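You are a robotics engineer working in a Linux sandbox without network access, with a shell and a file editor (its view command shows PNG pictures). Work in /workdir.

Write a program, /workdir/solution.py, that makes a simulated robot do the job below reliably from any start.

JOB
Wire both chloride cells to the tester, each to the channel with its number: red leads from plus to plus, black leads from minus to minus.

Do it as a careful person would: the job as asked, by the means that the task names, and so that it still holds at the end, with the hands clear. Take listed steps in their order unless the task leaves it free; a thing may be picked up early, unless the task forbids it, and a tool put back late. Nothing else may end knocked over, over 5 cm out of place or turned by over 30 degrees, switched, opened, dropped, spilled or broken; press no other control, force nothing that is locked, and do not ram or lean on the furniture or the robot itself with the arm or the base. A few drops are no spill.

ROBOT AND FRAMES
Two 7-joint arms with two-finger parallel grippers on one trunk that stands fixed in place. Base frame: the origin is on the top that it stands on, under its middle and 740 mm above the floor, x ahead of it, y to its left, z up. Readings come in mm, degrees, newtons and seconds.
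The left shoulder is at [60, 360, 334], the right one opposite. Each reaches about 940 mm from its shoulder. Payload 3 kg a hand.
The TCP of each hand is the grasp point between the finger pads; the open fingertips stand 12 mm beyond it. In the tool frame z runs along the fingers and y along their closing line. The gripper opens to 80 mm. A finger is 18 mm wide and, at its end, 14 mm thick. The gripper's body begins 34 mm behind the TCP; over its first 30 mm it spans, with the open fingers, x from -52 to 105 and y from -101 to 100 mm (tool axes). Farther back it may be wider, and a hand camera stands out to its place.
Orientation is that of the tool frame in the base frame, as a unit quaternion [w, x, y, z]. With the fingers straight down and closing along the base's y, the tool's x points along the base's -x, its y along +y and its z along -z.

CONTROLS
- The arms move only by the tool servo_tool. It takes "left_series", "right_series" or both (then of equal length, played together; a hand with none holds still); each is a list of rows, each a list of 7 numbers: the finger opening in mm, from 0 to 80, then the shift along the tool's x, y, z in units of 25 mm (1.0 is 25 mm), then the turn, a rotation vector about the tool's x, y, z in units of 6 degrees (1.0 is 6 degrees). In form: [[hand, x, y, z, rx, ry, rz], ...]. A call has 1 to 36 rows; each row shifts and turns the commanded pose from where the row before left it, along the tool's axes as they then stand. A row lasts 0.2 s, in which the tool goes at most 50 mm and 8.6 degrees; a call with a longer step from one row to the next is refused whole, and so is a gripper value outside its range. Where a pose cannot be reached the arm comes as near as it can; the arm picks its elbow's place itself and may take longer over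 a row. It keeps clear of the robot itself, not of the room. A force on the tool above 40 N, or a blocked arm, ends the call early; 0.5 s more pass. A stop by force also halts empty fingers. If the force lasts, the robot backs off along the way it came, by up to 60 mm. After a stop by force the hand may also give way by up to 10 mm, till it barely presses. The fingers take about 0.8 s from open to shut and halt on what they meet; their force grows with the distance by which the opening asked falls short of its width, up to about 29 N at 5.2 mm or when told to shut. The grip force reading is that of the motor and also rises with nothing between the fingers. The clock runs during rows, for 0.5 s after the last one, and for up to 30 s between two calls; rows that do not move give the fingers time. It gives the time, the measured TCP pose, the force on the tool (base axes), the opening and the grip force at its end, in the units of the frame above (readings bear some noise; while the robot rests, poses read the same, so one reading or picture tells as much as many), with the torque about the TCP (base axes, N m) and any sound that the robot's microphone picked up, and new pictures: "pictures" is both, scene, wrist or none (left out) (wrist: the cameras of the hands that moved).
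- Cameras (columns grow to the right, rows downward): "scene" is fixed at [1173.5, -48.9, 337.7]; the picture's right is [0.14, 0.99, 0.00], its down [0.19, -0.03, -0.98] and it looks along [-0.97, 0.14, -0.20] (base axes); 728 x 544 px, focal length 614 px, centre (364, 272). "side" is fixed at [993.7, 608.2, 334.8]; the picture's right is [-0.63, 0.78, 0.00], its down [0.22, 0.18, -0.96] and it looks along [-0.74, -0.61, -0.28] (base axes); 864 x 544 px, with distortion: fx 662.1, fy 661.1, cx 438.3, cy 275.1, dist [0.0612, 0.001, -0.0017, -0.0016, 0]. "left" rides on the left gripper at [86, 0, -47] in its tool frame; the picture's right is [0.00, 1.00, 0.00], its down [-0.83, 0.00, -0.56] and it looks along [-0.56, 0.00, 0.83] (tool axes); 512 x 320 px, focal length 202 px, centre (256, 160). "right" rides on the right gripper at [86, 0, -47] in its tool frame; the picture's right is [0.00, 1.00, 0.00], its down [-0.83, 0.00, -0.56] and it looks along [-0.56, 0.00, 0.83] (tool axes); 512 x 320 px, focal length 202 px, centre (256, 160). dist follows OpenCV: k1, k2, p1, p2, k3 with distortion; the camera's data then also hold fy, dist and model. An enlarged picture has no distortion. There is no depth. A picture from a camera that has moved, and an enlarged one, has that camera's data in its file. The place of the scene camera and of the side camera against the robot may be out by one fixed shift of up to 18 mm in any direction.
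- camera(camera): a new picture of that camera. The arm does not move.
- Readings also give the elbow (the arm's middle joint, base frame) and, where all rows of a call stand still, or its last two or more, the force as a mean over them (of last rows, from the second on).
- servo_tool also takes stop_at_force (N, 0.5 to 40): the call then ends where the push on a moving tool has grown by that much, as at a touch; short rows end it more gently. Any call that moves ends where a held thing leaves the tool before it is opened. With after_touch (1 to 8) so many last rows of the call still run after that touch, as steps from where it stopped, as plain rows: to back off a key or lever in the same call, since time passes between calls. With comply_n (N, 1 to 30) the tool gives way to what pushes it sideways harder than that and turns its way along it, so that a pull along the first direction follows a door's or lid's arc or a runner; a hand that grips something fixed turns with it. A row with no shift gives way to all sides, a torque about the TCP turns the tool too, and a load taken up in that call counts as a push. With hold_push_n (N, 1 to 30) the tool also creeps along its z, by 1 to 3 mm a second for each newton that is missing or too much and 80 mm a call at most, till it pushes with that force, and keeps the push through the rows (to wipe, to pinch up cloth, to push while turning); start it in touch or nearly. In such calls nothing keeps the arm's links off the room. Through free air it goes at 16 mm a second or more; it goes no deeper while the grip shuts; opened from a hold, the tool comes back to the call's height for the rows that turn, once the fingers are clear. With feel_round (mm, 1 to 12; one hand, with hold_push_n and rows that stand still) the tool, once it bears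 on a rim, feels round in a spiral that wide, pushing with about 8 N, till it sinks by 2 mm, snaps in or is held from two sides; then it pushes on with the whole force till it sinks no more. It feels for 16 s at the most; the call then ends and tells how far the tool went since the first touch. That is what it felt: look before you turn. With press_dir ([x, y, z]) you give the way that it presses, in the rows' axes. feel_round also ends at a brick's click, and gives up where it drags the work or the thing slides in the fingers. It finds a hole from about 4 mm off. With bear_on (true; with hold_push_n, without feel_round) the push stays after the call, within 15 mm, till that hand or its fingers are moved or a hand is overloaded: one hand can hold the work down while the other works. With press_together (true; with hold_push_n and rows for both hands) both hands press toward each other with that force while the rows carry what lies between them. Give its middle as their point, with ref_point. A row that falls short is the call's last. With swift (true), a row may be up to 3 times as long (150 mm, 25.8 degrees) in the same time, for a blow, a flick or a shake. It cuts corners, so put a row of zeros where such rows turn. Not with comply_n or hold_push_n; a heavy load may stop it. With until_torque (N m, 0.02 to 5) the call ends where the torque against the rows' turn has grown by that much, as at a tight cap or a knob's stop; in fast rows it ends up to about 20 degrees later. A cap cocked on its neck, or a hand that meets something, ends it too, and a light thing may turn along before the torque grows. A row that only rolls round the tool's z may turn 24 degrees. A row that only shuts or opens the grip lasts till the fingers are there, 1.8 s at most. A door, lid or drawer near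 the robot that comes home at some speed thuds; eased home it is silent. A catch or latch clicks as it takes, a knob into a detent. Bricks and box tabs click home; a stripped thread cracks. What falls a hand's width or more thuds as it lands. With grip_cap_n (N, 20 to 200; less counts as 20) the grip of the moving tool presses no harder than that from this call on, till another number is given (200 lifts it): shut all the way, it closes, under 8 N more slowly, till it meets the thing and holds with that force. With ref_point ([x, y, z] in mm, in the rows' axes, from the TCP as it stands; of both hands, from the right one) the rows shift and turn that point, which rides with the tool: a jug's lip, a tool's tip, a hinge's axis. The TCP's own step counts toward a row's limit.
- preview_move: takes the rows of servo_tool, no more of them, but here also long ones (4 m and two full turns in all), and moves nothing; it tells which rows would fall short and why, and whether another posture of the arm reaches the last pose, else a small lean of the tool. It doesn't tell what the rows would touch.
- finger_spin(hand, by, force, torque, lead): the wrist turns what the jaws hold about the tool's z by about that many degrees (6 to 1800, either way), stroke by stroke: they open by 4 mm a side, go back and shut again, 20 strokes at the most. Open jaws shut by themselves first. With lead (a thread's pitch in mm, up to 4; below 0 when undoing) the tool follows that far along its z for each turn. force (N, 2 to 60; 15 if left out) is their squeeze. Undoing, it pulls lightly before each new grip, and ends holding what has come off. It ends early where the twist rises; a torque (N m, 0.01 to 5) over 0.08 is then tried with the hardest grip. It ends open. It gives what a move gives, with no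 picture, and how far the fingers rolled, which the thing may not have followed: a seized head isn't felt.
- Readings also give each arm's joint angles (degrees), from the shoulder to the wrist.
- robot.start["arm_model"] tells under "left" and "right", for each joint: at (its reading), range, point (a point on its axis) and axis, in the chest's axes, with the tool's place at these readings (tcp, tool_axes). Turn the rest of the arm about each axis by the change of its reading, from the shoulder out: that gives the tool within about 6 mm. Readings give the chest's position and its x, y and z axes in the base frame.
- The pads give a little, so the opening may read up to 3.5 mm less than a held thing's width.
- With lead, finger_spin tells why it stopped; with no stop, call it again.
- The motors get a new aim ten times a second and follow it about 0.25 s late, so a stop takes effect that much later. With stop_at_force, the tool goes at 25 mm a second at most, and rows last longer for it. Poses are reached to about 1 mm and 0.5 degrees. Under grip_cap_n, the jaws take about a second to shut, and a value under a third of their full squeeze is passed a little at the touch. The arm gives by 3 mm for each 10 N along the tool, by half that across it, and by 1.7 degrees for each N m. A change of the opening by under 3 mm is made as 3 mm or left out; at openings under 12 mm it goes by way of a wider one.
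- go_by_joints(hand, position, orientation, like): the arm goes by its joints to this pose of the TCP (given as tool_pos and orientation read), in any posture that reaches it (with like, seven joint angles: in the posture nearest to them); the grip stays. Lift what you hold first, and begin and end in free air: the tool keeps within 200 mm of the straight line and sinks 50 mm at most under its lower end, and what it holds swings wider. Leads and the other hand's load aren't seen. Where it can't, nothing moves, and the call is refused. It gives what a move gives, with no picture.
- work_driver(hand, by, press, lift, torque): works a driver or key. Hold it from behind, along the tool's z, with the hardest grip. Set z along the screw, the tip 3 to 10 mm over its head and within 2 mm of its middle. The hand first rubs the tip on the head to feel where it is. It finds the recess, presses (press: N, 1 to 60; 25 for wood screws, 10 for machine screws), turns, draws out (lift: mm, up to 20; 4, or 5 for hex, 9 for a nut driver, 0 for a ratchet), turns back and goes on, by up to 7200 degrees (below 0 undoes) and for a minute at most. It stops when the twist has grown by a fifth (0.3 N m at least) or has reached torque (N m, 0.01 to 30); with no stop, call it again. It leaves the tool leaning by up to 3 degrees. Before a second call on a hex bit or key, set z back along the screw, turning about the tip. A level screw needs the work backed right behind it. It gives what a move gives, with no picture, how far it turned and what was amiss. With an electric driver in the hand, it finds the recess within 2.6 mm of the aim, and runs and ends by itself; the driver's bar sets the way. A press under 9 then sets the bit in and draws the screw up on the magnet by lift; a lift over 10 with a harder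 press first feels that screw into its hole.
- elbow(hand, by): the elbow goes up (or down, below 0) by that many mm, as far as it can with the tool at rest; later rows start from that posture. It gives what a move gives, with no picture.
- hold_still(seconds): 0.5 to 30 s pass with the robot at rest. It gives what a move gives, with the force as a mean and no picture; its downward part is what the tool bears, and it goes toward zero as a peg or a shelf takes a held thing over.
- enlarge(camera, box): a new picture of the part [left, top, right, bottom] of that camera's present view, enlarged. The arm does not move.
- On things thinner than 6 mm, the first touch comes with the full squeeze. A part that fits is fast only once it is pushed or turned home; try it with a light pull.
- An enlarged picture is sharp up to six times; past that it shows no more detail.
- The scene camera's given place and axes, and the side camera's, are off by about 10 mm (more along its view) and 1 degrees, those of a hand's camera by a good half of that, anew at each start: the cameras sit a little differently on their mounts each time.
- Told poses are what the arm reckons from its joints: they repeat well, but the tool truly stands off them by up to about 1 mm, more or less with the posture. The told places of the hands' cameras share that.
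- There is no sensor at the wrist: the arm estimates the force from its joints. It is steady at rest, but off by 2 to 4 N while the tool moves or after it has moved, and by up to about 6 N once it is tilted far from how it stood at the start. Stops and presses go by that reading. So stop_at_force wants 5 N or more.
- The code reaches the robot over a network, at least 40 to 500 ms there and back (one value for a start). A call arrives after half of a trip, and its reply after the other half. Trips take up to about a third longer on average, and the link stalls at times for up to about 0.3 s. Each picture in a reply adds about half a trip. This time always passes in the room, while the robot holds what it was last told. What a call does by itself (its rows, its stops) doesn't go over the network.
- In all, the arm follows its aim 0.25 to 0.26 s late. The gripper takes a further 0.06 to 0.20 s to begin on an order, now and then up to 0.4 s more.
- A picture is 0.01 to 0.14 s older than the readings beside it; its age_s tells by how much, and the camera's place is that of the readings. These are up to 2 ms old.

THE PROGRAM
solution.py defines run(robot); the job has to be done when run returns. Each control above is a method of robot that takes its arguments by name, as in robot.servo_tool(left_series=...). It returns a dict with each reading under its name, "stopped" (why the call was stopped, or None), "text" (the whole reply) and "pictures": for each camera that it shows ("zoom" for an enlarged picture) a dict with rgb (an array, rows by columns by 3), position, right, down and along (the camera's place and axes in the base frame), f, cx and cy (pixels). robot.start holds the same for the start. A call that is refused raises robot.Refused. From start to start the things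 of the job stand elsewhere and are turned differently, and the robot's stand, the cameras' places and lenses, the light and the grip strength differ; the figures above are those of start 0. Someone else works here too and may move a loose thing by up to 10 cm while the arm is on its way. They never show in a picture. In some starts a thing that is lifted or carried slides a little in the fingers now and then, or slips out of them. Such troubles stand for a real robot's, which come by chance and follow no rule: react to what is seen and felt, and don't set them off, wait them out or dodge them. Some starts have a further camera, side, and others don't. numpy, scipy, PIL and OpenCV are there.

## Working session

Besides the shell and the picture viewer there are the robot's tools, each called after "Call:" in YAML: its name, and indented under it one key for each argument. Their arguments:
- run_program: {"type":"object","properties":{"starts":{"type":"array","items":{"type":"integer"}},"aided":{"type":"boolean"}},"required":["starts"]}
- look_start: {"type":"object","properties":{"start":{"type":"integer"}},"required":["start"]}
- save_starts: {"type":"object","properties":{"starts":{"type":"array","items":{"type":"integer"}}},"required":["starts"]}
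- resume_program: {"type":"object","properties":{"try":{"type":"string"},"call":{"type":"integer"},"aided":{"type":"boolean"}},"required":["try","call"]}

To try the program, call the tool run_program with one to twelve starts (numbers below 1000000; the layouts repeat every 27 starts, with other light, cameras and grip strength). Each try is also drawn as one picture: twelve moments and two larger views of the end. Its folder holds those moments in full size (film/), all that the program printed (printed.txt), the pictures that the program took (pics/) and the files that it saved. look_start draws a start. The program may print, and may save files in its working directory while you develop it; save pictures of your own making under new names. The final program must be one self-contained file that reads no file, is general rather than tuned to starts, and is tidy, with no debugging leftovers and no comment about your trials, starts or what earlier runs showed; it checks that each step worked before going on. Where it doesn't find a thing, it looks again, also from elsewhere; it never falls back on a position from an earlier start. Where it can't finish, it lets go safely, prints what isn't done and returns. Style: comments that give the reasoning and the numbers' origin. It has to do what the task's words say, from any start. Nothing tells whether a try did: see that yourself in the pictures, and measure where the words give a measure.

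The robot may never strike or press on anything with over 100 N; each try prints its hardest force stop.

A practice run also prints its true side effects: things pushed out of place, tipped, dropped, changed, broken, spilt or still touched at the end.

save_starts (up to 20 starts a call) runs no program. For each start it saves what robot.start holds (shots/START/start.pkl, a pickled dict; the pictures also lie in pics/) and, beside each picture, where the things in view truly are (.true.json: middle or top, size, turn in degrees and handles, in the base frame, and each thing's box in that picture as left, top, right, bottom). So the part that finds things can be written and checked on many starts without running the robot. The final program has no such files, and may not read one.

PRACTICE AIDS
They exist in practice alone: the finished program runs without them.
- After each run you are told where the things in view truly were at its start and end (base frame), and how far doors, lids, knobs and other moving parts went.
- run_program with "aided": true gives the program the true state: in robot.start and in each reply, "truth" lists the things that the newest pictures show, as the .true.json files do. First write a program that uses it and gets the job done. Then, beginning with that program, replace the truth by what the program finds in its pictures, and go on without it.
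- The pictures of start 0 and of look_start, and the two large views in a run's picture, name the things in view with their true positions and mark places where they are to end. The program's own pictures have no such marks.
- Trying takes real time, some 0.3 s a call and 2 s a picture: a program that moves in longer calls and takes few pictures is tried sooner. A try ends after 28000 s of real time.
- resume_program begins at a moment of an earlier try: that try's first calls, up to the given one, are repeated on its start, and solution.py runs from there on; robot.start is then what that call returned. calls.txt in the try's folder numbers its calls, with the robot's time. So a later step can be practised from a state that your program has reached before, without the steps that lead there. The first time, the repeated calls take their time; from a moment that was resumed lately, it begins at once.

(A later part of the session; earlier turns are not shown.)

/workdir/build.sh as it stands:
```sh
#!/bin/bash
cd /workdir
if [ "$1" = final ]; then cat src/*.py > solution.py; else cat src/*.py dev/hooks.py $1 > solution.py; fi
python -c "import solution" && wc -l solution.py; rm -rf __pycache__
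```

```bash
cd /workdir && sed -n 1,340p src/f_job.py
```

```text
class Job(Station):
    """Wiring, plug by plug.  Each attempt starts from a fresh look at the bench."""

    def __init__(self, robot):
        super().__init__(robot)
        self.moved_by_us = {}    # for each cell, as (x, y, degrees)
        self.before_touch = {}
        self.mistaken = []       # places where a close look showed no plug
        self.bad_grips = []      # poses in which a pinch failed
        self.lift_offs = 0

    # -- moving a cell

    def socket_room(self, cell, others=None):
        """The hand's least distance from the other housings while it plugs into this cell."""
        points, others = hand_points(GRIP_OPENING), others or self.obstacles(without=cell)
        return min(clearance(holding(Port("", cell, index).plug(gap)).place(points), others)
                   for gap in (-3, 20, 45) for index in (0, 1))

    def within_reach(self, cell):
        return all(self.arm_for(*(holding(Port("", cell, index).plug(gap)) for gap in (0, PIN + 42))) for index in (0, 1))

    def roomy_pose(self, cell):
        """The nearest pose of a cell within reach that lets the hand, which is 204 mm wide, past the tester."""
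        others = self.obstacles(without=cell)
        shell = np.vstack([surface(*box) for box in cell.blocks()])
        least = min(clearance(cell.place(shell), others) - 1, 5.0)
        changes = grid(np.arange(0, 101, 4), np.arange(-48, 49, 4), np.arange(-45, 46, 3))
        shares = np.c_[length(changes[:, :2]) / 50, np.abs(changes[:, 2]) / 30]     # of what may stay
        for change in changes[np.argsort(shares.max(1) + 0.2 * shares.sum(1))]:
            if (self.within_reach(shifted(cell, change)) and self.socket_room(shifted(cell, change), others) > 11 and
                    all(clearance(shifted(cell, k * change).place(shell), others) > least for k in (0.3, 0.6, 1))):
                return shifted(cell, change)
        raise Trouble("no place for the cell leaves room for the hand")

    def touch(self, housing):
        """Call before pushing on a housing: its next measured move is then put down to us."""
        self.before_touch.setdefault(housing, Housing(housing.build, housing.pose))

    def measured(self, housing):
        if housing in self.before_touch and housing.build is CELL:
            change = change_between(self.before_touch.pop(housing), housing)
            self.moved_by_us[housing] = self.moved_by_us.get(housing, 0) + change

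    def relocate(self, cell):
        """Measure a cell anew, and search for it if it is no longer where it was."""
        self.use(self.arm_for(*(holding(Port("", cell, index).plug(60)) for index in (0, 1))) or self.arm)
        if not self.face_view(cell):
            cell.pose = self.find_cell(np.sign(cell.pose[1] - self.tester.pose[1]))[0].pose
        self.measured(cell)

    def drag(self, cell, goal):
        """Slide a cell to a goal by the top front edge of a block, best the one nearer to the tester."""
        self.touch(cell)
        # More lean takes the wrist away from the shoulder.
        for side, lean in itertools.product(np.sign(self.tester.pose[1] - cell.pose[1]) * np.flip(CELL.sockets),
                                            (35.0, 45.0, 55.0)):
            start, end = (Pose(h.place([-1, side, CELL.height - 1]), h.yaw, lean) for h in (cell, goal))
            if self.arm_for(start, end) and min(self.room(pose, 62.0, without=cell) for pose in (start, end)) > 1:
                break
        else:
            raise Trouble("the hand cannot get at the cell")
        self.use(self.arm_for(start, end))
        arm = self.arm
        arm.opening = 62.0
        self.travel(start.backed(35))
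        try:
            if arm.nudge(start.position - arm.pose.position, 5.0, force=10):
                raise Trouble("the fingers met the cell")
            arm.grip(0)
            if abs(arm.width - 45) > 5:
                raise Trouble("the fingers missed the cell's block")
            # Pushed this high up, a cell tips onto an edge and wedges; 3 mm of lift, which the
            # arm's give turns into 10 N, lets the edge under the hand run free.
            arm.move(*(pose.moved(3 * UP) for pose in [start, *start.steps_to(end, 4.0, 1.5)]), end)
        finally:
            if arm.opening == 0:         # the cell has gone as far as the hand
                held = Housing(CELL, [*arm.pose.position[:2], arm.pose.yaw])
                cell.pose = np.array([*held.place([1, -side, 0])[:2], held.yaw])
            arm.grip(62)
            arm.move(arm.pose.backed(45), step=15.0)
            self.relocate(cell)

    def make_room(self, cell):
        for _ in range(4):
            if self.socket_room(cell) > 6 and self.within_reach(cell):
                return
            self.relocate(cell)
            self.drag(cell, self.roomy_pose(cell))
        raise Trouble("the cell does not move clear of the tester")

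    def displacement(self, cell):
        """Our move of a cell as a share of the 50 mm and 30 degrees that may stay."""
        change = self.moved_by_us.get(cell, np.zeros(3))
        return max(length(change[:2]) / 50, abs(change[2]) / 30)

    def put_back(self, cell):
        """Slide a cell back until it is well within what may stay; pictures err by 2 mm and 1 degree."""
        if self.displacement(cell) > 0.9:
            self.relocate(cell)
            self.drag(cell, shifted(cell, self.moved_by_us[cell] * (0.6 / self.displacement(cell) - 1)))
        if self.displacement(cell) > 0.9:
            raise Trouble("a cell is not back in its place")

    # -- finding a lead

    def lying(self, bench, colour):
        return [plug for plug in bench.plugs(colour) if all(length(plug.front - place) > 8 for place in self.mistaken)]

    def owner(self, plug):
        wires = [wire for wire in self.wires if wire.colour == plug.colour and not wire.done]
        return min(wires, key=lambda wire: length(wire.spot - plug.front), default=None)

    def loose_ends(self, bench, wire):
        """The lying plugs on this map that belong to the wire's lead, or [] if that is in doubt."""
        wires = [w for w in self.wires if w.colour == wire.colour and not w.done]
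        loose = self.lying(bench, wire.colour)[:6]
        owners = [None] * len(loose) + [w for w in wires for _ in w.seated]
        ends = loose + [port.plug() for w in wires for port in w.seated]
        leads = {}
        for pair in bench.pairs(ends):
            owner = next((owners[k] for k in pair if owners[k]), None)
            if owner is None:    # an untouched lead goes to the wire to which it lies nearer
                spot = np.mean([ends[k].front for k in pair], 0)
                owner = min((w for w in wires if not w.seated), key=lambda w: length(w.spot - spot), default=None)
            leads.setdefault(owner, pair)
        if wire in leads:
            return [loose[k] for k in leads[wire] if k < len(loose)]
        # Where the cord cannot be traced, the lead has the plugs that its twin leaves over.
        if len(bench.views) > 1 and all(w in leads for w in wires if w is not wire):
            taken = [k for w in wires for k in leads.get(w, ())]
            return [plug for k, plug in enumerate(loose) if k not in taken and plug.score > CLEAR][:2 - len(wire.seated)]
        return []

    def whole_bench(self, offset=0.0):
        return self.map_bench(self.tester.pose[1] + offset + np.array([-330, -110, 110, 330]))

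    def allot_leads(self):
        """Of the two leads of a colour, each goes to the wire on its side of the bench."""
        bench = self.whole_bench()
        for colour in COLOURS:
            wires = sorted((w for w in self.wires if w.colour == colour), key=lambda w: w.middle[1])
            plugs = bench.plugs(colour)[:6]
            spots = [np.mean([plugs[k].front for k in pair], 0) for pair in bench.pairs(plugs)[:2]]
            for k, wire in enumerate(wires):
                wire.spot = sorted(spots, key=lambda spot: spot[1])[k] if len(spots) == 2 else wire.middle

    def find_lead(self, wire):
        near = np.mean([wire.spot[1]] + [port.plug().front[1] for port in wire.seated])
        for look in (lambda: self.map_bench([near]), self.whole_bench, lambda: self.whole_bench(110.0)):
            bench = look()
            plugs = self.loose_ends(bench, wire)
            if plugs:
                wire.spot = np.mean([plug.front for plug in plugs], 0)
                return bench, plugs
        self.mistaken.clear()
        self.reel_in(wire)
        raise Trouble(f"a {wire.colour} plug was not found")

    def in_the_way(self, bench, wire, plug, ends=()):
        """Another lead's plug that would be caught under this plug's cord once it is plugged in.

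        ends are all loose plugs of the wire's lead.
        """
        port = wire.port_for(bench, plug)
        covered = [other for colour in COLOURS for other in self.lying(bench, colour) if other.score > CLEAR
                   and self.owner(other) not in (wire, None) and (wire if wire.seated else port).spares(other) < 0]
        crossings = [self.tangle(bench, end) for end in ends if end is not plug]
        return next(iter(covered + [c.upper for c in crossings if c and c.hooks(plug, port.plug().front)]), None)

    def askew(self, bench, wire, plug):
        """A lying plug's yaw, counted so that turning it back by as much leaves no curl in its cord.

        From the seated plug, the cord is to bend by half a turn toward the free port, so its
        middle runs within half a turn of that way.
        """
        if not wire.seated or abs(plug.yaw) < 60:
            return plug.yaw
        due = bench.follow(plug)[1][0] - plug.yaw + 90 * wire.way
        return wrap(plug.yaw + due) - due

    # -- taking a plug

    def can_pinch(self, pose):
        fresh = all(length(pose.position - bad.position) > 6 or abs(pose.yaw - bad.yaw) > 12 for bad in self.bad_grips)
        return (fresh and abs(pose.yaw) < 100 and self.on_bench(pose.position, 12) and self.arm_for(pose) is not None
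                and min(map(self.room, (pose, pose.backed(40), pose.raised_to(TRAVEL_Z)))) > 4)

    def plug_grip(self, bench, plug):
        """The best pose in which to take a plug for plugging, if the fingers fit round it.

        The flat pads turn a plug into line as they close, so the hand may come askew.
        """
        foreign = bench.foreign(plug)
        # A cord across the pin would be lifted and slide back onto the fingers.
        if bench.cover(foreign, plug.front, plug.yaw, (-PIN - 5, 8), (-12, 13)) > 25:
            return None
        for skew, back in itertools.product((0, 10, -10, 20, -20, 30, -30), GRIP_BACK + np.array([0, -3, 2])):
            pose = Pose.pinching(plug.at(back), plug.yaw + skew)
            if bench.cover(foreign, plug.at(back), pose.yaw, *FOOTPRINT) < CRAMPED and self.can_pinch(pose):
                return pose
        return None

    def tug_grip(self, bench, wire, plug, lifting=False):
        """Where to take a lead in order to move its plug.

        Near the plug is best, for there the stiff cord steers it, but never inside a loop,
        which would catch on the fingers.  To be lifted, the plug itself has to be taken,
        by its pin if another plug lies beside its body.
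        """
        foreign, cord, askew = bench.foreign(plug), bench.follow(plug)[0][0], self.askew(bench, wire, plug)
        places = [(back, plug.at(back), plug.yaw) for back in (-22, -12, -2, 8, 18, 26)]
        places += [(BODY + BOOT + k * bench.STEP, np.array([*cord[k], 0]), yaw_of(cord[k + 1] - cord[k - 1]))
                   for k in range(2, 32, 2) if not lifting]
        grips, pull = [], 0.0
        for back, point, yaw in places:
            if back > 0:
                ways = [(point, skew, FOOTPRINT) for skew in (0, 15, -15, 30, -30)]
            else:
                ways = [(point + aside * heading(yaw + 90), 0, PIN_FOOTPRINT)
                        for aside in (0, -2, 2) if lifting and back == -12]
            looped = any(w.beyond_loop(point) < 10 for w in self.wires if w.done)
            # The trace runs on over the bare bench where it has lost a cord at a kink.
            doubts = (back > BODY and bench.cover(bench.ink[plug.colour], point, yaw, (-5, 6), (-5, 6)) < 12) + sum(
                length((point - bad.position)[:2]) < 15 for bad in self.bad_grips)
            for middle, skew, footprint in ways:
                cover = bench.cover(foreign, middle, yaw + skew, *footprint)
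                cost = 3 * cover + abs(back - 18) + 300 * looped + 200 * doubts + abs(skew) / 2
                for flip, lean in itertools.product((0, 180), (0.0, 20.0, LEAN)):
                    pose = Pose.pinching(middle, wrap(yaw + skew + flip), lean)
                    grip = Grip(pose, back, pose.yaw - skew - askew - wrap(yaw - plug.yaw), pull, yaw, cover)
                    grips.append((cost + max(abs(grip.yaw) - 90, 0) / 4 + abs(lean - 20) / 4, grip))
            if not lifting and bench.cover(foreign, point, yaw, (-5, 6), (-12, 13)) > 15:
                pull = back + PIN + 20
        for _, grip in sorted(grips, key=lambda grip: grip[0]):
            if self.can_pinch(grip.pose):
                return grip
        self.bad_grips.clear()
        self.reel_in(wire)
        raise Trouble("the fingers fit nowhere near the plug")

    def pinch(self, pose, widths=(1, 25), opening=GRIP_OPENING):
        """Come down until the fingertips touch the bench, and close on something of these widths."""
        arm = self.arm
        arm.opening = opening
        self.travel(pose.moved(12 * UP), step=25.0)
        touched = arm.nudge(pose.position - 6 * UP - arm.pose.position, 1.6, force=6)
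        if touched and arm.pose.position[2] < pose.position[2] + 3:
            arm.grip(0)
            if widths[0] < arm.width < widths[1]:
                return
        self.bad_grips.append(pose)
        self.let_go(opening)
        raise Trouble("the fingers did not get hold of the lead")

    def let_go(self, opening=GRIP_OPENING):
        """Open and draw back along the fingers, so that a cord that lies on them slides off."""
        self.arm.grip(opening)
        self.arm.move(self.arm.pose.backed(40), step=10.0)

    def free_place(self, bench, wire, near, grip, penalty=lambda plug: 0.0, yaw=0.0):
        """The hand's pose for laying a plug with this yaw in a clear place close to near.

        Costs count in mm of distance from there.  A lead that is not begun keeps clear of the
        loops that will be hung first, and one that is begun of those that hang already.
        """
        places, ink = [], sum(bench.ink.values()) + 0.3 * (1 - bench.seen)
        loops = [w for w in self.wires if w is not wire and (w.done or not wire.seated and (w.seated or w.clearings))]
        for x, y in grid(np.arange(340, 540, 14), near[1] + np.arange(-224, 225, 14)):
            plug = Plug(wire.colour, np.array([x, y, BODY_RADIUS]), yaw)
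            cost = length(plug.front[:2] - near[:2]) + penalty(plug) + sum(intrusion(loop, plug) for loop in loops)
            for port in wire.seated:
                span = (plug.at(BODY + BOOT) - port.plug().at(BODY + BOOT)) @ turn("z", port.housing.yaw)
                # Bending by half a turn takes up 90 mm of the cord, which kinks within less than 80 mm.
                cost += np.inf if length(span) > CORD - 90 + abs(yaw) / 2 else 4 * max(80 - wire.way * span[1], 0)
            if cost < np.inf and self.on_bench(plug.at(max(grip.back, BODY)), 30):
                places.append((cost + bench.cover(ink, plug.front, yaw, (-20, 60), (-36, 37)) / 2, plug))
        for _, plug in sorted(places, key=lambda place: place[0]):
            pose = Pose.pinching(plug.at(grip.back), np.clip(grip.yaw + yaw, -90, 90), grip.pose.lean)
            if min(self.room(holding(plug)), self.room(pose)) > 25 and self.arm.spare_reach(pose) > 0:
                wire.spot = plug.front
                return pose
        raise Trouble("there is no free place for a plug")

    def set_down(self, pose):
        """Lay what the fingers hold on the bench, drawing it out straight, and let go."""
        arm = self.arm
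        try:
            self.travel(pose.moved([-15, 0, 18]), step=20.0, ceiling=TRAVEL_Z)
            arm.nudge(pose.position + 2 * UP - arm.pose.position, 3.0, force=6)
        except Trouble:
            arm.nudge((pose.position[2] + 2 - arm.pose.position[2]) * UP, 3.0, force=6)
            raise
        finally:
            self.let_go()

    def tangle(self, bench, plug):
        """The plug's first crossing, unless so many were undone that the pictures must have misled."""
        crossing = bench.crossing(plug) if self.lift_offs < 8 else None
        return crossing if crossing and self.owner(crossing.upper) and self.owner(crossing.lower) else None

    def lifting_grip(self, bench, plug):
        """A close look at a plug, and the grip by which to lift it."""
        self.use(self.arm_for(taking(plug)) or self.arm)
        grip = self.tug_grip(bench, self.owner(plug), self.hover_look(bench, plug)[0], lifting=True)
        self.use(self.arm_for(grip.pose))
        return grip

    def part(self, bench, plug, neighbour):
        """Draw a plug aside from its neighbour, by two fingers' thickness."""
        grip, aside = self.lifting_grip(bench, plug), heading(plug.yaw + 90)
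        self.pinch(grip.pose, opening=grip.opening)
        try:
            self.draw(28 * np.sign((plug.front - neighbour.front) @ aside) * aside)
        finally:
            self.let_go()

    def lift_off(self, bench, crossing):
        """Undo a crossing by carrying the upper plug over the lower one.

        Cords that are hooked together follow any pull, so this is the only way to part them.
        """
        def penalty(place):      # carried far, its cord would sweep the lower plug along
            beyond = -150 < crossing.bearing(place.front) < -20
            return 30 * max(length(place.front - crossing.lower.front) - 70, 0) if beyond else np.inf

        self.lift_offs += 1
        grip = self.lifting_grip(bench, crossing.upper)
        if grip.cover > CRAMPED:
            return self.part(bench, crossing.lower, crossing.upper)
        goal = self.free_place(bench, self.owner(crossing.upper), crossing.lower.front, grip, penalty)
        self.pinch(grip.pose, opening=grip.opening)
        self.set_down(goal)

    def tug(self, bench, wire, plug, zones=()):
        """Move a plug that is covered, askew, hemmed in or within these zones to where it can be taken."""
        def penalty(place):      # it stays 50 mm to its own side of the lead's other plug
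            cost = sum(30 * max(50 - (place.front - twin)[1] * np.sign((plug.front - twin)[1]), 0) for twin in twins)
```

```bash
cd /workdir && sed -n 341,700p src/f_job.py
```

```text
            hooked = bool(crossing) and crossing.hooks(plug, place.front)
            return cost + 500 * hooked + sum(intrusion(zone, place) for zone in zones)

        twins = [other.front for other in self.loose_ends(bench, wire) if length(other.at(15) - plug.at(15)) > 15]
        aim, crossing = wire.port_for(bench, plug).plug().front, self.tangle(bench, plug)
        if crossing and crossing.hooks(plug, aim):
            return self.lift_off(bench, crossing)
        grip = self.tug_grip(bench, wire, plug)
        self.use(self.arm_for(grip.pose))
        near = np.array([np.clip(plug.front[0], 420, 470), np.clip(aim[1], plug.front[1] - 300, plug.front[1] + 300)])
        goal = self.free_place(bench, wire, near, grip, penalty)
        self.pinch(grip.pose)
        self.draw(grip.pull * heading(grip.along))
        self.set_down(goal)

    def swing_out(self, bench, wire, plug, zone):
        """Lay the loose end of a begun lead sideways beyond a zone, with its cord in a quarter circle."""
        grip = self.lifting_grip(bench, plug)
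        near = wire.seated[0].plug().front + [215, 230 * wire.way, 0]
        goal = self.free_place(bench, wire, near, grip, lambda place: intrusion(zone, place), -80.0 * wire.way)
        self.pinch(grip.pose, opening=grip.opening)
        self.set_down(goal)

    def make_way(self, bench, wire, plug, blocker):
        """Move a plug that is in the way of another and cannot be plugged in yet.

        The loose end of a begun lead must not be carried back toward its seated end, for the
        cord would fold.  It goes on toward its port if that takes it clear, and else outward.
        """
        other, crossing = self.owner(blocker), self.tangle(bench, plug)
        moves = [(other, blocker, wire if wire.seated else wire.port_for(bench, plug))]
        if wire.seated and other.seated and other.spares(plug) < 0:      # either may give way, best the upper
            moves.insert(0 if crossing and crossing.upper is plug else 1, (wire, plug, other))
        for mover, end, zone in moves:
            if not mover.seated or max(zone.spares(end), zone.spares(mover.free[0].plug(READY))) > 0:
                self.use(self.arm_for(taking(end)) or self.arm)
                return self.tug(bench, mover, self.hover_look(bench, end)[0], [zone])
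        self.swing_out(bench, *moves[0])

    def draw(self, pull):
        """Draw what the fingers hold along the bench, as far as the hand has room."""
        shares = [k for k in (1.0, 0.7, 0.4) if self.can_pinch(self.arm.pose.moved(k * pull))]
        if shares and pull.any():
            self.arm.nudge(shares[0] * pull + 5 * UP, 6.0, force=SNAG)

    def reel_in(self, wire):
        """Draw an end that is hidden or out of reach into the open by its cord, traced from the seated end.

        The cord is laid where it is to run later, so the loose end trails toward its port.
        """
        for seated in (port.plug() for port in wire.seated):
            cord, side = self.map_bench([seated.front[1]]).follow(seated)[0][0], wire.way
            for k in (31, 27, 23):       # it reaches the bench after about 110 mm
                yaw = yaw_of(cord[k + 1] - cord[k - 1])
                pose = Pose.pinching(cord[k], wrap(2 * yaw) / 2, 20.0)
                # Bent by 70 degrees, a cord's ends are 0.85 of its length apart, after its sag.
                place = seated.at(BODY + BOOT) + 0.85 * k * BenchMap.STEP * heading(seated.yaw + 25 * side)
                goal = Pose.pinching(place, np.clip(pose.yaw + seated.yaw + 70 * side - yaw, -90, 90), 20.0)
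                if self.can_pinch(pose) and self.arm_for(pose, goal):
                    self.use(self.arm_for(pose, goal))
                    self.pinch(pose)
                    return self.set_down(goal)
        return None

    def hover_look(self, bench, plug):
        """A close look on the way to a plug, which may have been moved meanwhile.

        Returns the plug, and whether it shows clearly enough to take it for plugging.
        """
        arm = self.arm
        arm.opening = 80.0
        poses = [Pose.pinching(plug.at(GRIP_BACK), share * np.clip(plug.yaw, -60, 60), lean).moved(lift * UP)
                 for lift, lean in ((75, LEAN), (130, 30.0), (190, 30.0)) for share in (1, 0.5, 0)]
        pose = next((p for p in poses if self.room(p, arm.opening) > 10 and arm.spare_reach(p) > 0), None)
        if pose is None:
            return plug, False
        self.travel(pose)
        view = arm.look(plug.at(BODY / 2), 1.6)
        bench.add(view, self.hidden())
        for seen in bench.plugs(plug.colour):
            if length(seen.at(BODY / 2) - plug.at(BODY / 2)) < 15:
                fitted = fit_plug(view, seen)
                return fitted or seen, bool(fitted) or seen.score > 0.9
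        # From here a hanging cord may hide it, but then two thirds of its place show ink.
        if plug.score > 0.9 and bench.cover(sum(bench.ink.values()), plug.front, plug.yaw, (0, 30), (-5, 6)) > 220:
            return plug, False
        self.mistaken.append(plug.front)
        raise Trouble("the plug is not where it was seen")

    # -- plugging in

    def follow_housing(self, housing):
        """Fit a housing to a picture from here."""
        view = self.arm.look()
        fitted = fit_housing(view, housing, 8) or fit_housing(view, housing, 24)
        if fitted is None:
            raise Trouble("a housing is not where it was seen")
        housing.pose = fitted.pose
        self.measured(housing)

    def line_up(self, port, front):
        """Hold the pin 4 mm before a socket, going by close pictures of socket and plug.

        front tells where the plug's front should lie in the tool frame; the measured place
        is returned with the hand's pose for it.
        """
        arm = self.arm
        self.travel(carrying(port.plug(PIN + 42), front).raised_to(TRAVEL_Z), step=20.0, ceiling=TRAVEL_Z)
        self.follow_housing(port.housing)
        if port.housing is not self.tester and self.socket_room(port.housing) < 3:
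            raise Trouble("the hand no longer fits before the cell")
        arm.move(carrying(port.plug(PIN + 8), front), step=10.0, force=SNAG)
        held = Plug(port.plug().colour, arm.pose.place(front), arm.pose.yaw)
        seen = fit_held(arm.look(held.at(8), 3.0), held) if arm.width > 9 else None
        if seen is None or length(seen - held.front) > 7:
            raise Trouble("the plug has slipped in the fingers")
        return front + (seen - held.front) @ arm.axes

    def depth(self, port, front):
        """How far the pin of the held plug is in a socket."""
        return PIN - port.housing.local(self.arm.pose.place(front))[0]

    def find_hole(self, port, front):
        """Feel for the hole with a light push; a hard one beside it would tilt the plug."""
        arm, out = self.arm, heading(port.housing.yaw)
        for aside, up in SEARCH:
            start = carrying(port.plug(PIN + 4), front).moved(aside * heading(port.housing.yaw + 90) + up * UP)
            arm.settle(start)
            # A stop relaxes the arm, so a pin that only rubbed in the hole goes on at a second push.
            for _ in range(2):
                arm.nudge((self.depth(port, front) - 12) * out, 2.0, force=8)
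                if not 1.5 < self.depth(port, front) < 8:
                    break
            if self.depth(port, front) > 4.5:
                return
            arm.move(start, step=5.0)
        raise Trouble("the pin does not find the hole")

    def press(self, port, front, force):
        """Build up a push on the held plug and twist it to and fro under that load; tells whether it snapped."""
        arm, out = self.arm, heading(port.housing.yaw)
        for _ in range(5):
            missing = force - arm.read("contact_force") @ out
            if missing < 1 or self.depth(port, front) > PIN + 3:
                break
            # Arm and pads give 1 mm to 2 N, and the leaning hand rises by a sixth of that.
            arm.nudge(min(missing / 2, 4.0) * (-out - UP / 6), 2.0)
            if arm.heard("snap"):
                return True
        arm.twist(out, front, TWIST)
        return arm.heard("snap")

    def push_home(self, port, front):
        """Push the held plug in to its stop; tells whether it snapped in.

        The socket's spring takes 12 N.  Friction on the pin can double that, but vanishes
        along the pin while it turns, which keeps the push below the 18 N that slide a cell.
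        """
        snapped = any(self.press(port, front, force) for force in (12.0, 14.0, 16.0, 18.0))
        if snapped:              # that takes the load off the arm, up to 2 mm before the stop
            self.press(port, front, 10.0)
        return snapped

    def draw_out(self, port, front):
        """Pull the held plug out of its socket if that takes less force than drags a cell along."""
        out = heading(port.housing.yaw)
        for _ in range(4):
            if not self.arm.nudge((self.depth(port, front) + 10) * out, 3.0, force=9):
                return True
            self.arm.twist(out, front, TWIST)
        return False

    def lay_back(self, bench, wire, port):
        """Put the plug in the hand on the bench, where it will settle for a new grip."""
        arm = self.arm
        arm.nudge(25 * heading(arm.pose.yaw), 4.0, force=SNAG)
        wire.spot = port.plug(READY).front
        try:
            place = self.free_place(bench, wire, wire.spot, Grip(arm.pose, GRIP_BACK))
        except Trouble:
            place = Pose.pinching(arm.pose.position + 40 * heading(arm.pose.yaw), arm.pose.yaw)
        self.set_down(place)

    def insert(self, bench, wire, port, front):
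        """Put the plug in the hand into a port, or else lay it back on the bench."""
        try:
            front = self.line_up(port, front)
            self.touch(port.housing)
            self.find_hole(port, front)
            # From 11 mm on a pin stays in when let go, and goes home from a new grip.
            if not self.push_home(port, front) and self.depth(port, front) < 11 and self.draw_out(port, front):
                raise Trouble("the pin jams in the socket's mouth")
        except Trouble:
            self.lay_back(bench, wire, port)
            raise
        port.seated = True
        self.let_go()

    def inspect(self, port):
        """How far the plug in a socket stands proud, or None if there is none."""
        pose = holding(port.plug(PIN + 42)).raised_to(TRAVEL_Z + 10)
        self.use(self.arm_for(pose) or self.arm)
        self.arm.opening = GRIP_OPENING
        self.travel(pose)
        self.follow_housing(port.housing)
        return gap_at(self.arm.look(port.plug().at(20), 3.0), port.plug())

    def push_again(self, port, gap):
        """Take a plug that stands proud where it is: the socket has set it straight."""
        arm, pose = self.arm, holding(port.plug(gap))
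        self.touch(port.housing)
        self.travel(pose.moved(20 * UP), step=20.0)
        try:
            if arm.nudge(pose.position - arm.pose.position, 3.0, force=10):
                raise Trouble("the fingers met something at the socket")
            arm.settle(pose)
            arm.grip(0)
            if arm.width < PLUG_WIDTHS[0]:
                port.seated = False
                raise Trouble(f"there is no plug at {port.name}")
            self.push_home(port, (port.plug(gap).front - arm.pose.position) @ arm.axes)
        finally:
            self.let_go()

    def confirm(self, port):
        """See that a plug is home, and push it home if it is not."""
        for _ in range(4):
            gap = self.inspect(port)
            if gap is not None and gap < PROUD:
                return
            # Where the picture shows no plug, the fingers tell if there really is none.
            self.push_again(port, gap or 0.0)
        raise Trouble(f"the plug at {port.name} does not go home")

    def plug_in(self, bench, wire, plug):
        """One attempt at a plug, or else at laying it out for the next attempt."""
        port = wire.port_for(bench, plug)
        arm = self.arm_for(taking(plug), holding(port.plug()), holding(port.plug(PIN + 42)))
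        self.use(arm or self.arm_for(taking(plug)) or self.arm)
        plug, clear = self.hover_look(bench, plug)
        crossing = self.tangle(bench, plug)
        if crossing and crossing.hooks(plug, port.plug().front):
            return self.lift_off(bench, crossing)
        pose = self.plug_grip(bench, plug) if clear and arm and abs(self.askew(bench, wire, plug)) < 180 else None
        if pose is None or arm.spare_reach(pose) < -10:
            return self.tug(bench, wire, plug)
        self.pinch(pose, PLUG_WIDTHS)
        tips = pose.place([-9.0, 0, 12])
        front = tips + BODY_RADIUS * UP - length(tips[:2] - plug.front[:2]) * heading(pose.yaw)
        self.insert(bench, wire, port, (front - arm.pose.position) @ arm.axes)
        self.confirm(port)

    # -- the whole job

    @staticmethod
    def attempt(tries, step, *arguments):
        """Take a step, again after each trouble; tells whether it worked in the end."""
        for _ in range(tries):
            try:
                step(*arguments)
                return True
            except Trouble as trouble:
                print(f"{step.__name__}: {trouble}")
        return False

    def choose(self, bench, wire, plugs, urgent):
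        """Which of a lead's two loose plugs goes in first; urgent is one that is in the way, if any."""
        def drawbacks(plug, left):
            port, crossing = wire.port_for(bench, plug), self.tangle(bench, plug)
            others, last = [w for w in self.wires if w is not wire], next(p for p in wire.ports if p is not port)
            return (self.in_the_way(bench, wire, plug, plugs) is not None,
                    self.plug_grip(bench, plug) is None or bool(crossing and crossing.hooks(plug, port.plug().front)),
                    # Left where another cord is to hang, the second plug should be bound out of there.
                    any(max(w.spares(left), w.spares(last.plug(READY))) < 0 for w in others if len(w.seated) == 1),
                    urgent is not None and length(left.front - urgent.front) < length(plug.front - urgent.front),
                    # The plug left lying should be clear of the other cords' places, and it is
                    # disturbed least if the two end about 150 mm apart.
                    any(place.spares(left) < 0 for w in others for place in ([w] if w.seated else w.ports)),
                    abs(length(port.plug().front - left.front) - 150))

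        return min(zip(plugs, plugs[::-1]), key=lambda pair: drawbacks(*pair))[0] if len(plugs) == 2 else plugs[0]

    def advance(self, wire, urgent=None):
        """One step toward connecting a wire.

        A cord that is plugged in hangs in the air.  A plug taken from under it would hook it
        over the fingers, so what it will cover is first plugged in or moved.
        """
        self.make_room(wire.cell)
        bench, plugs = self.find_lead(wire)
        for crossing in (self.tangle(bench, plug) for plug in plugs):
            if crossing and crossing.linked:     # any pull would draw their plugs together
                return self.lift_off(bench, crossing)
        plug = self.choose(bench, wire, plugs, urgent)
        blocker = self.in_the_way(bench, wire, plug, plugs) if wire.clearings < 6 else None
        if blocker is None:
            return self.plug_in(bench, wire, plug)
        wire.clearings += 1
        other = self.owner(blocker)
        if urgent is None and self.in_the_way(bench, other, blocker) is None:
            return self.advance(other, blocker)
        self.make_way(bench, wire, plug, blocker)

    def connect(self, wire):
        """Both plugs of a wire, beginning with a look at its cell, which may have been moved."""
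        self.relocate(wire.cell)
        for _ in range(8):
            if not wire.done:
                self.advance(wire)
        if not wire.done:
            raise Trouble(f"the {wire.colour} lead does not come to lie well")

    def work(self):
        """Returns what is left undone."""
        if not (self.attempt(3, self.survey) and self.attempt(3, self.allot_leads)):
            return ["all four leads"]
        side = self.arm.side
        for _ in range(3):
            for wire in sorted(self.wires, key=lambda w: -side * w.middle[1]):
                self.attempt(6, self.connect, wire)
            # Later work may have tugged at a plug that was home.
            unsure = [port for wire in sorted(self.wires, key=lambda w: side * w.middle[1]) for port in wire.seated
                      if not self.attempt(1, self.confirm, port)]
            if not unsure and all(wire.done for wire in self.wires):
                break
        undone = [f"the plug at {port.name}" for port in self.ports if not port.seated or port in unsure]
        return undone + ["putting a cell back" for cell in self.cells if not self.attempt(3, self.put_back, cell)]

    def withdraw(self):
        """Every step lets go by itself, so the hand at work only has to leave."""
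        if not self.attempt(2, self.park):
            self.arm.move(self.arm.pose.raised_to(self.arm.parking.position[2]), step=10.0)


def run(robot):
    job = Job(robot)
    undone = job.work()
    job.attempt(1, job.withdraw)
    print("Not done: " + ", ".join(undone) if undone else "Both cells are wired to their channels.")
```

```bash
cd /workdir && cp -r src tmp/src_v11 && ./build.sh && tail -8 solution.py && cat tmp/sum.py && ls | head -50
```

```text
1956 solution.py
Job.loose_ends = _le2

FLIP = True
_al = Job.allot_leads
def allot_leads(self):
    _al(self)
    if FLIP: self.use(next(a for a in self.arms if a is not self.arm)); self.map_bench([self.tester.pose[1] + 250 * self.arm.side])
Job.allot_leads = allot_leads
import re,glob,sys
# sum.py 034 -> one line for each start
for f in sorted(glob.glob(f'runs/{sys.argv[1]}_*/log.txt'),key=lambda f:int(re.search(r'start(\d+)',f)[1])):
    s=open(f).read(); n=int(re.search(r'start(\d+)',f)[1])
    hl=[l for l in s.splitlines() if not re.match(r' *[\d.]+ c\d+ v\d+      [lr] ',l)]
    c=lambda k: sum(f' {k} [' in l for l in hl)
    print(n,f'L{n%27}',hl[-1].split()[0],' '.join(f'{k}{c(k)}' for k in 'tug lift_off part swing_out make_way drag push_again lay_back reel_in'.split() if c(k)),'40N'*s.count('passed its limit'),[l.split('## ')[1][:60] for l in hl if '## ' in l and 'Both' not in l][:4])
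build.sh
dev
log.txt
pics
runs
shots
solution.py
src
start0
tmp
```

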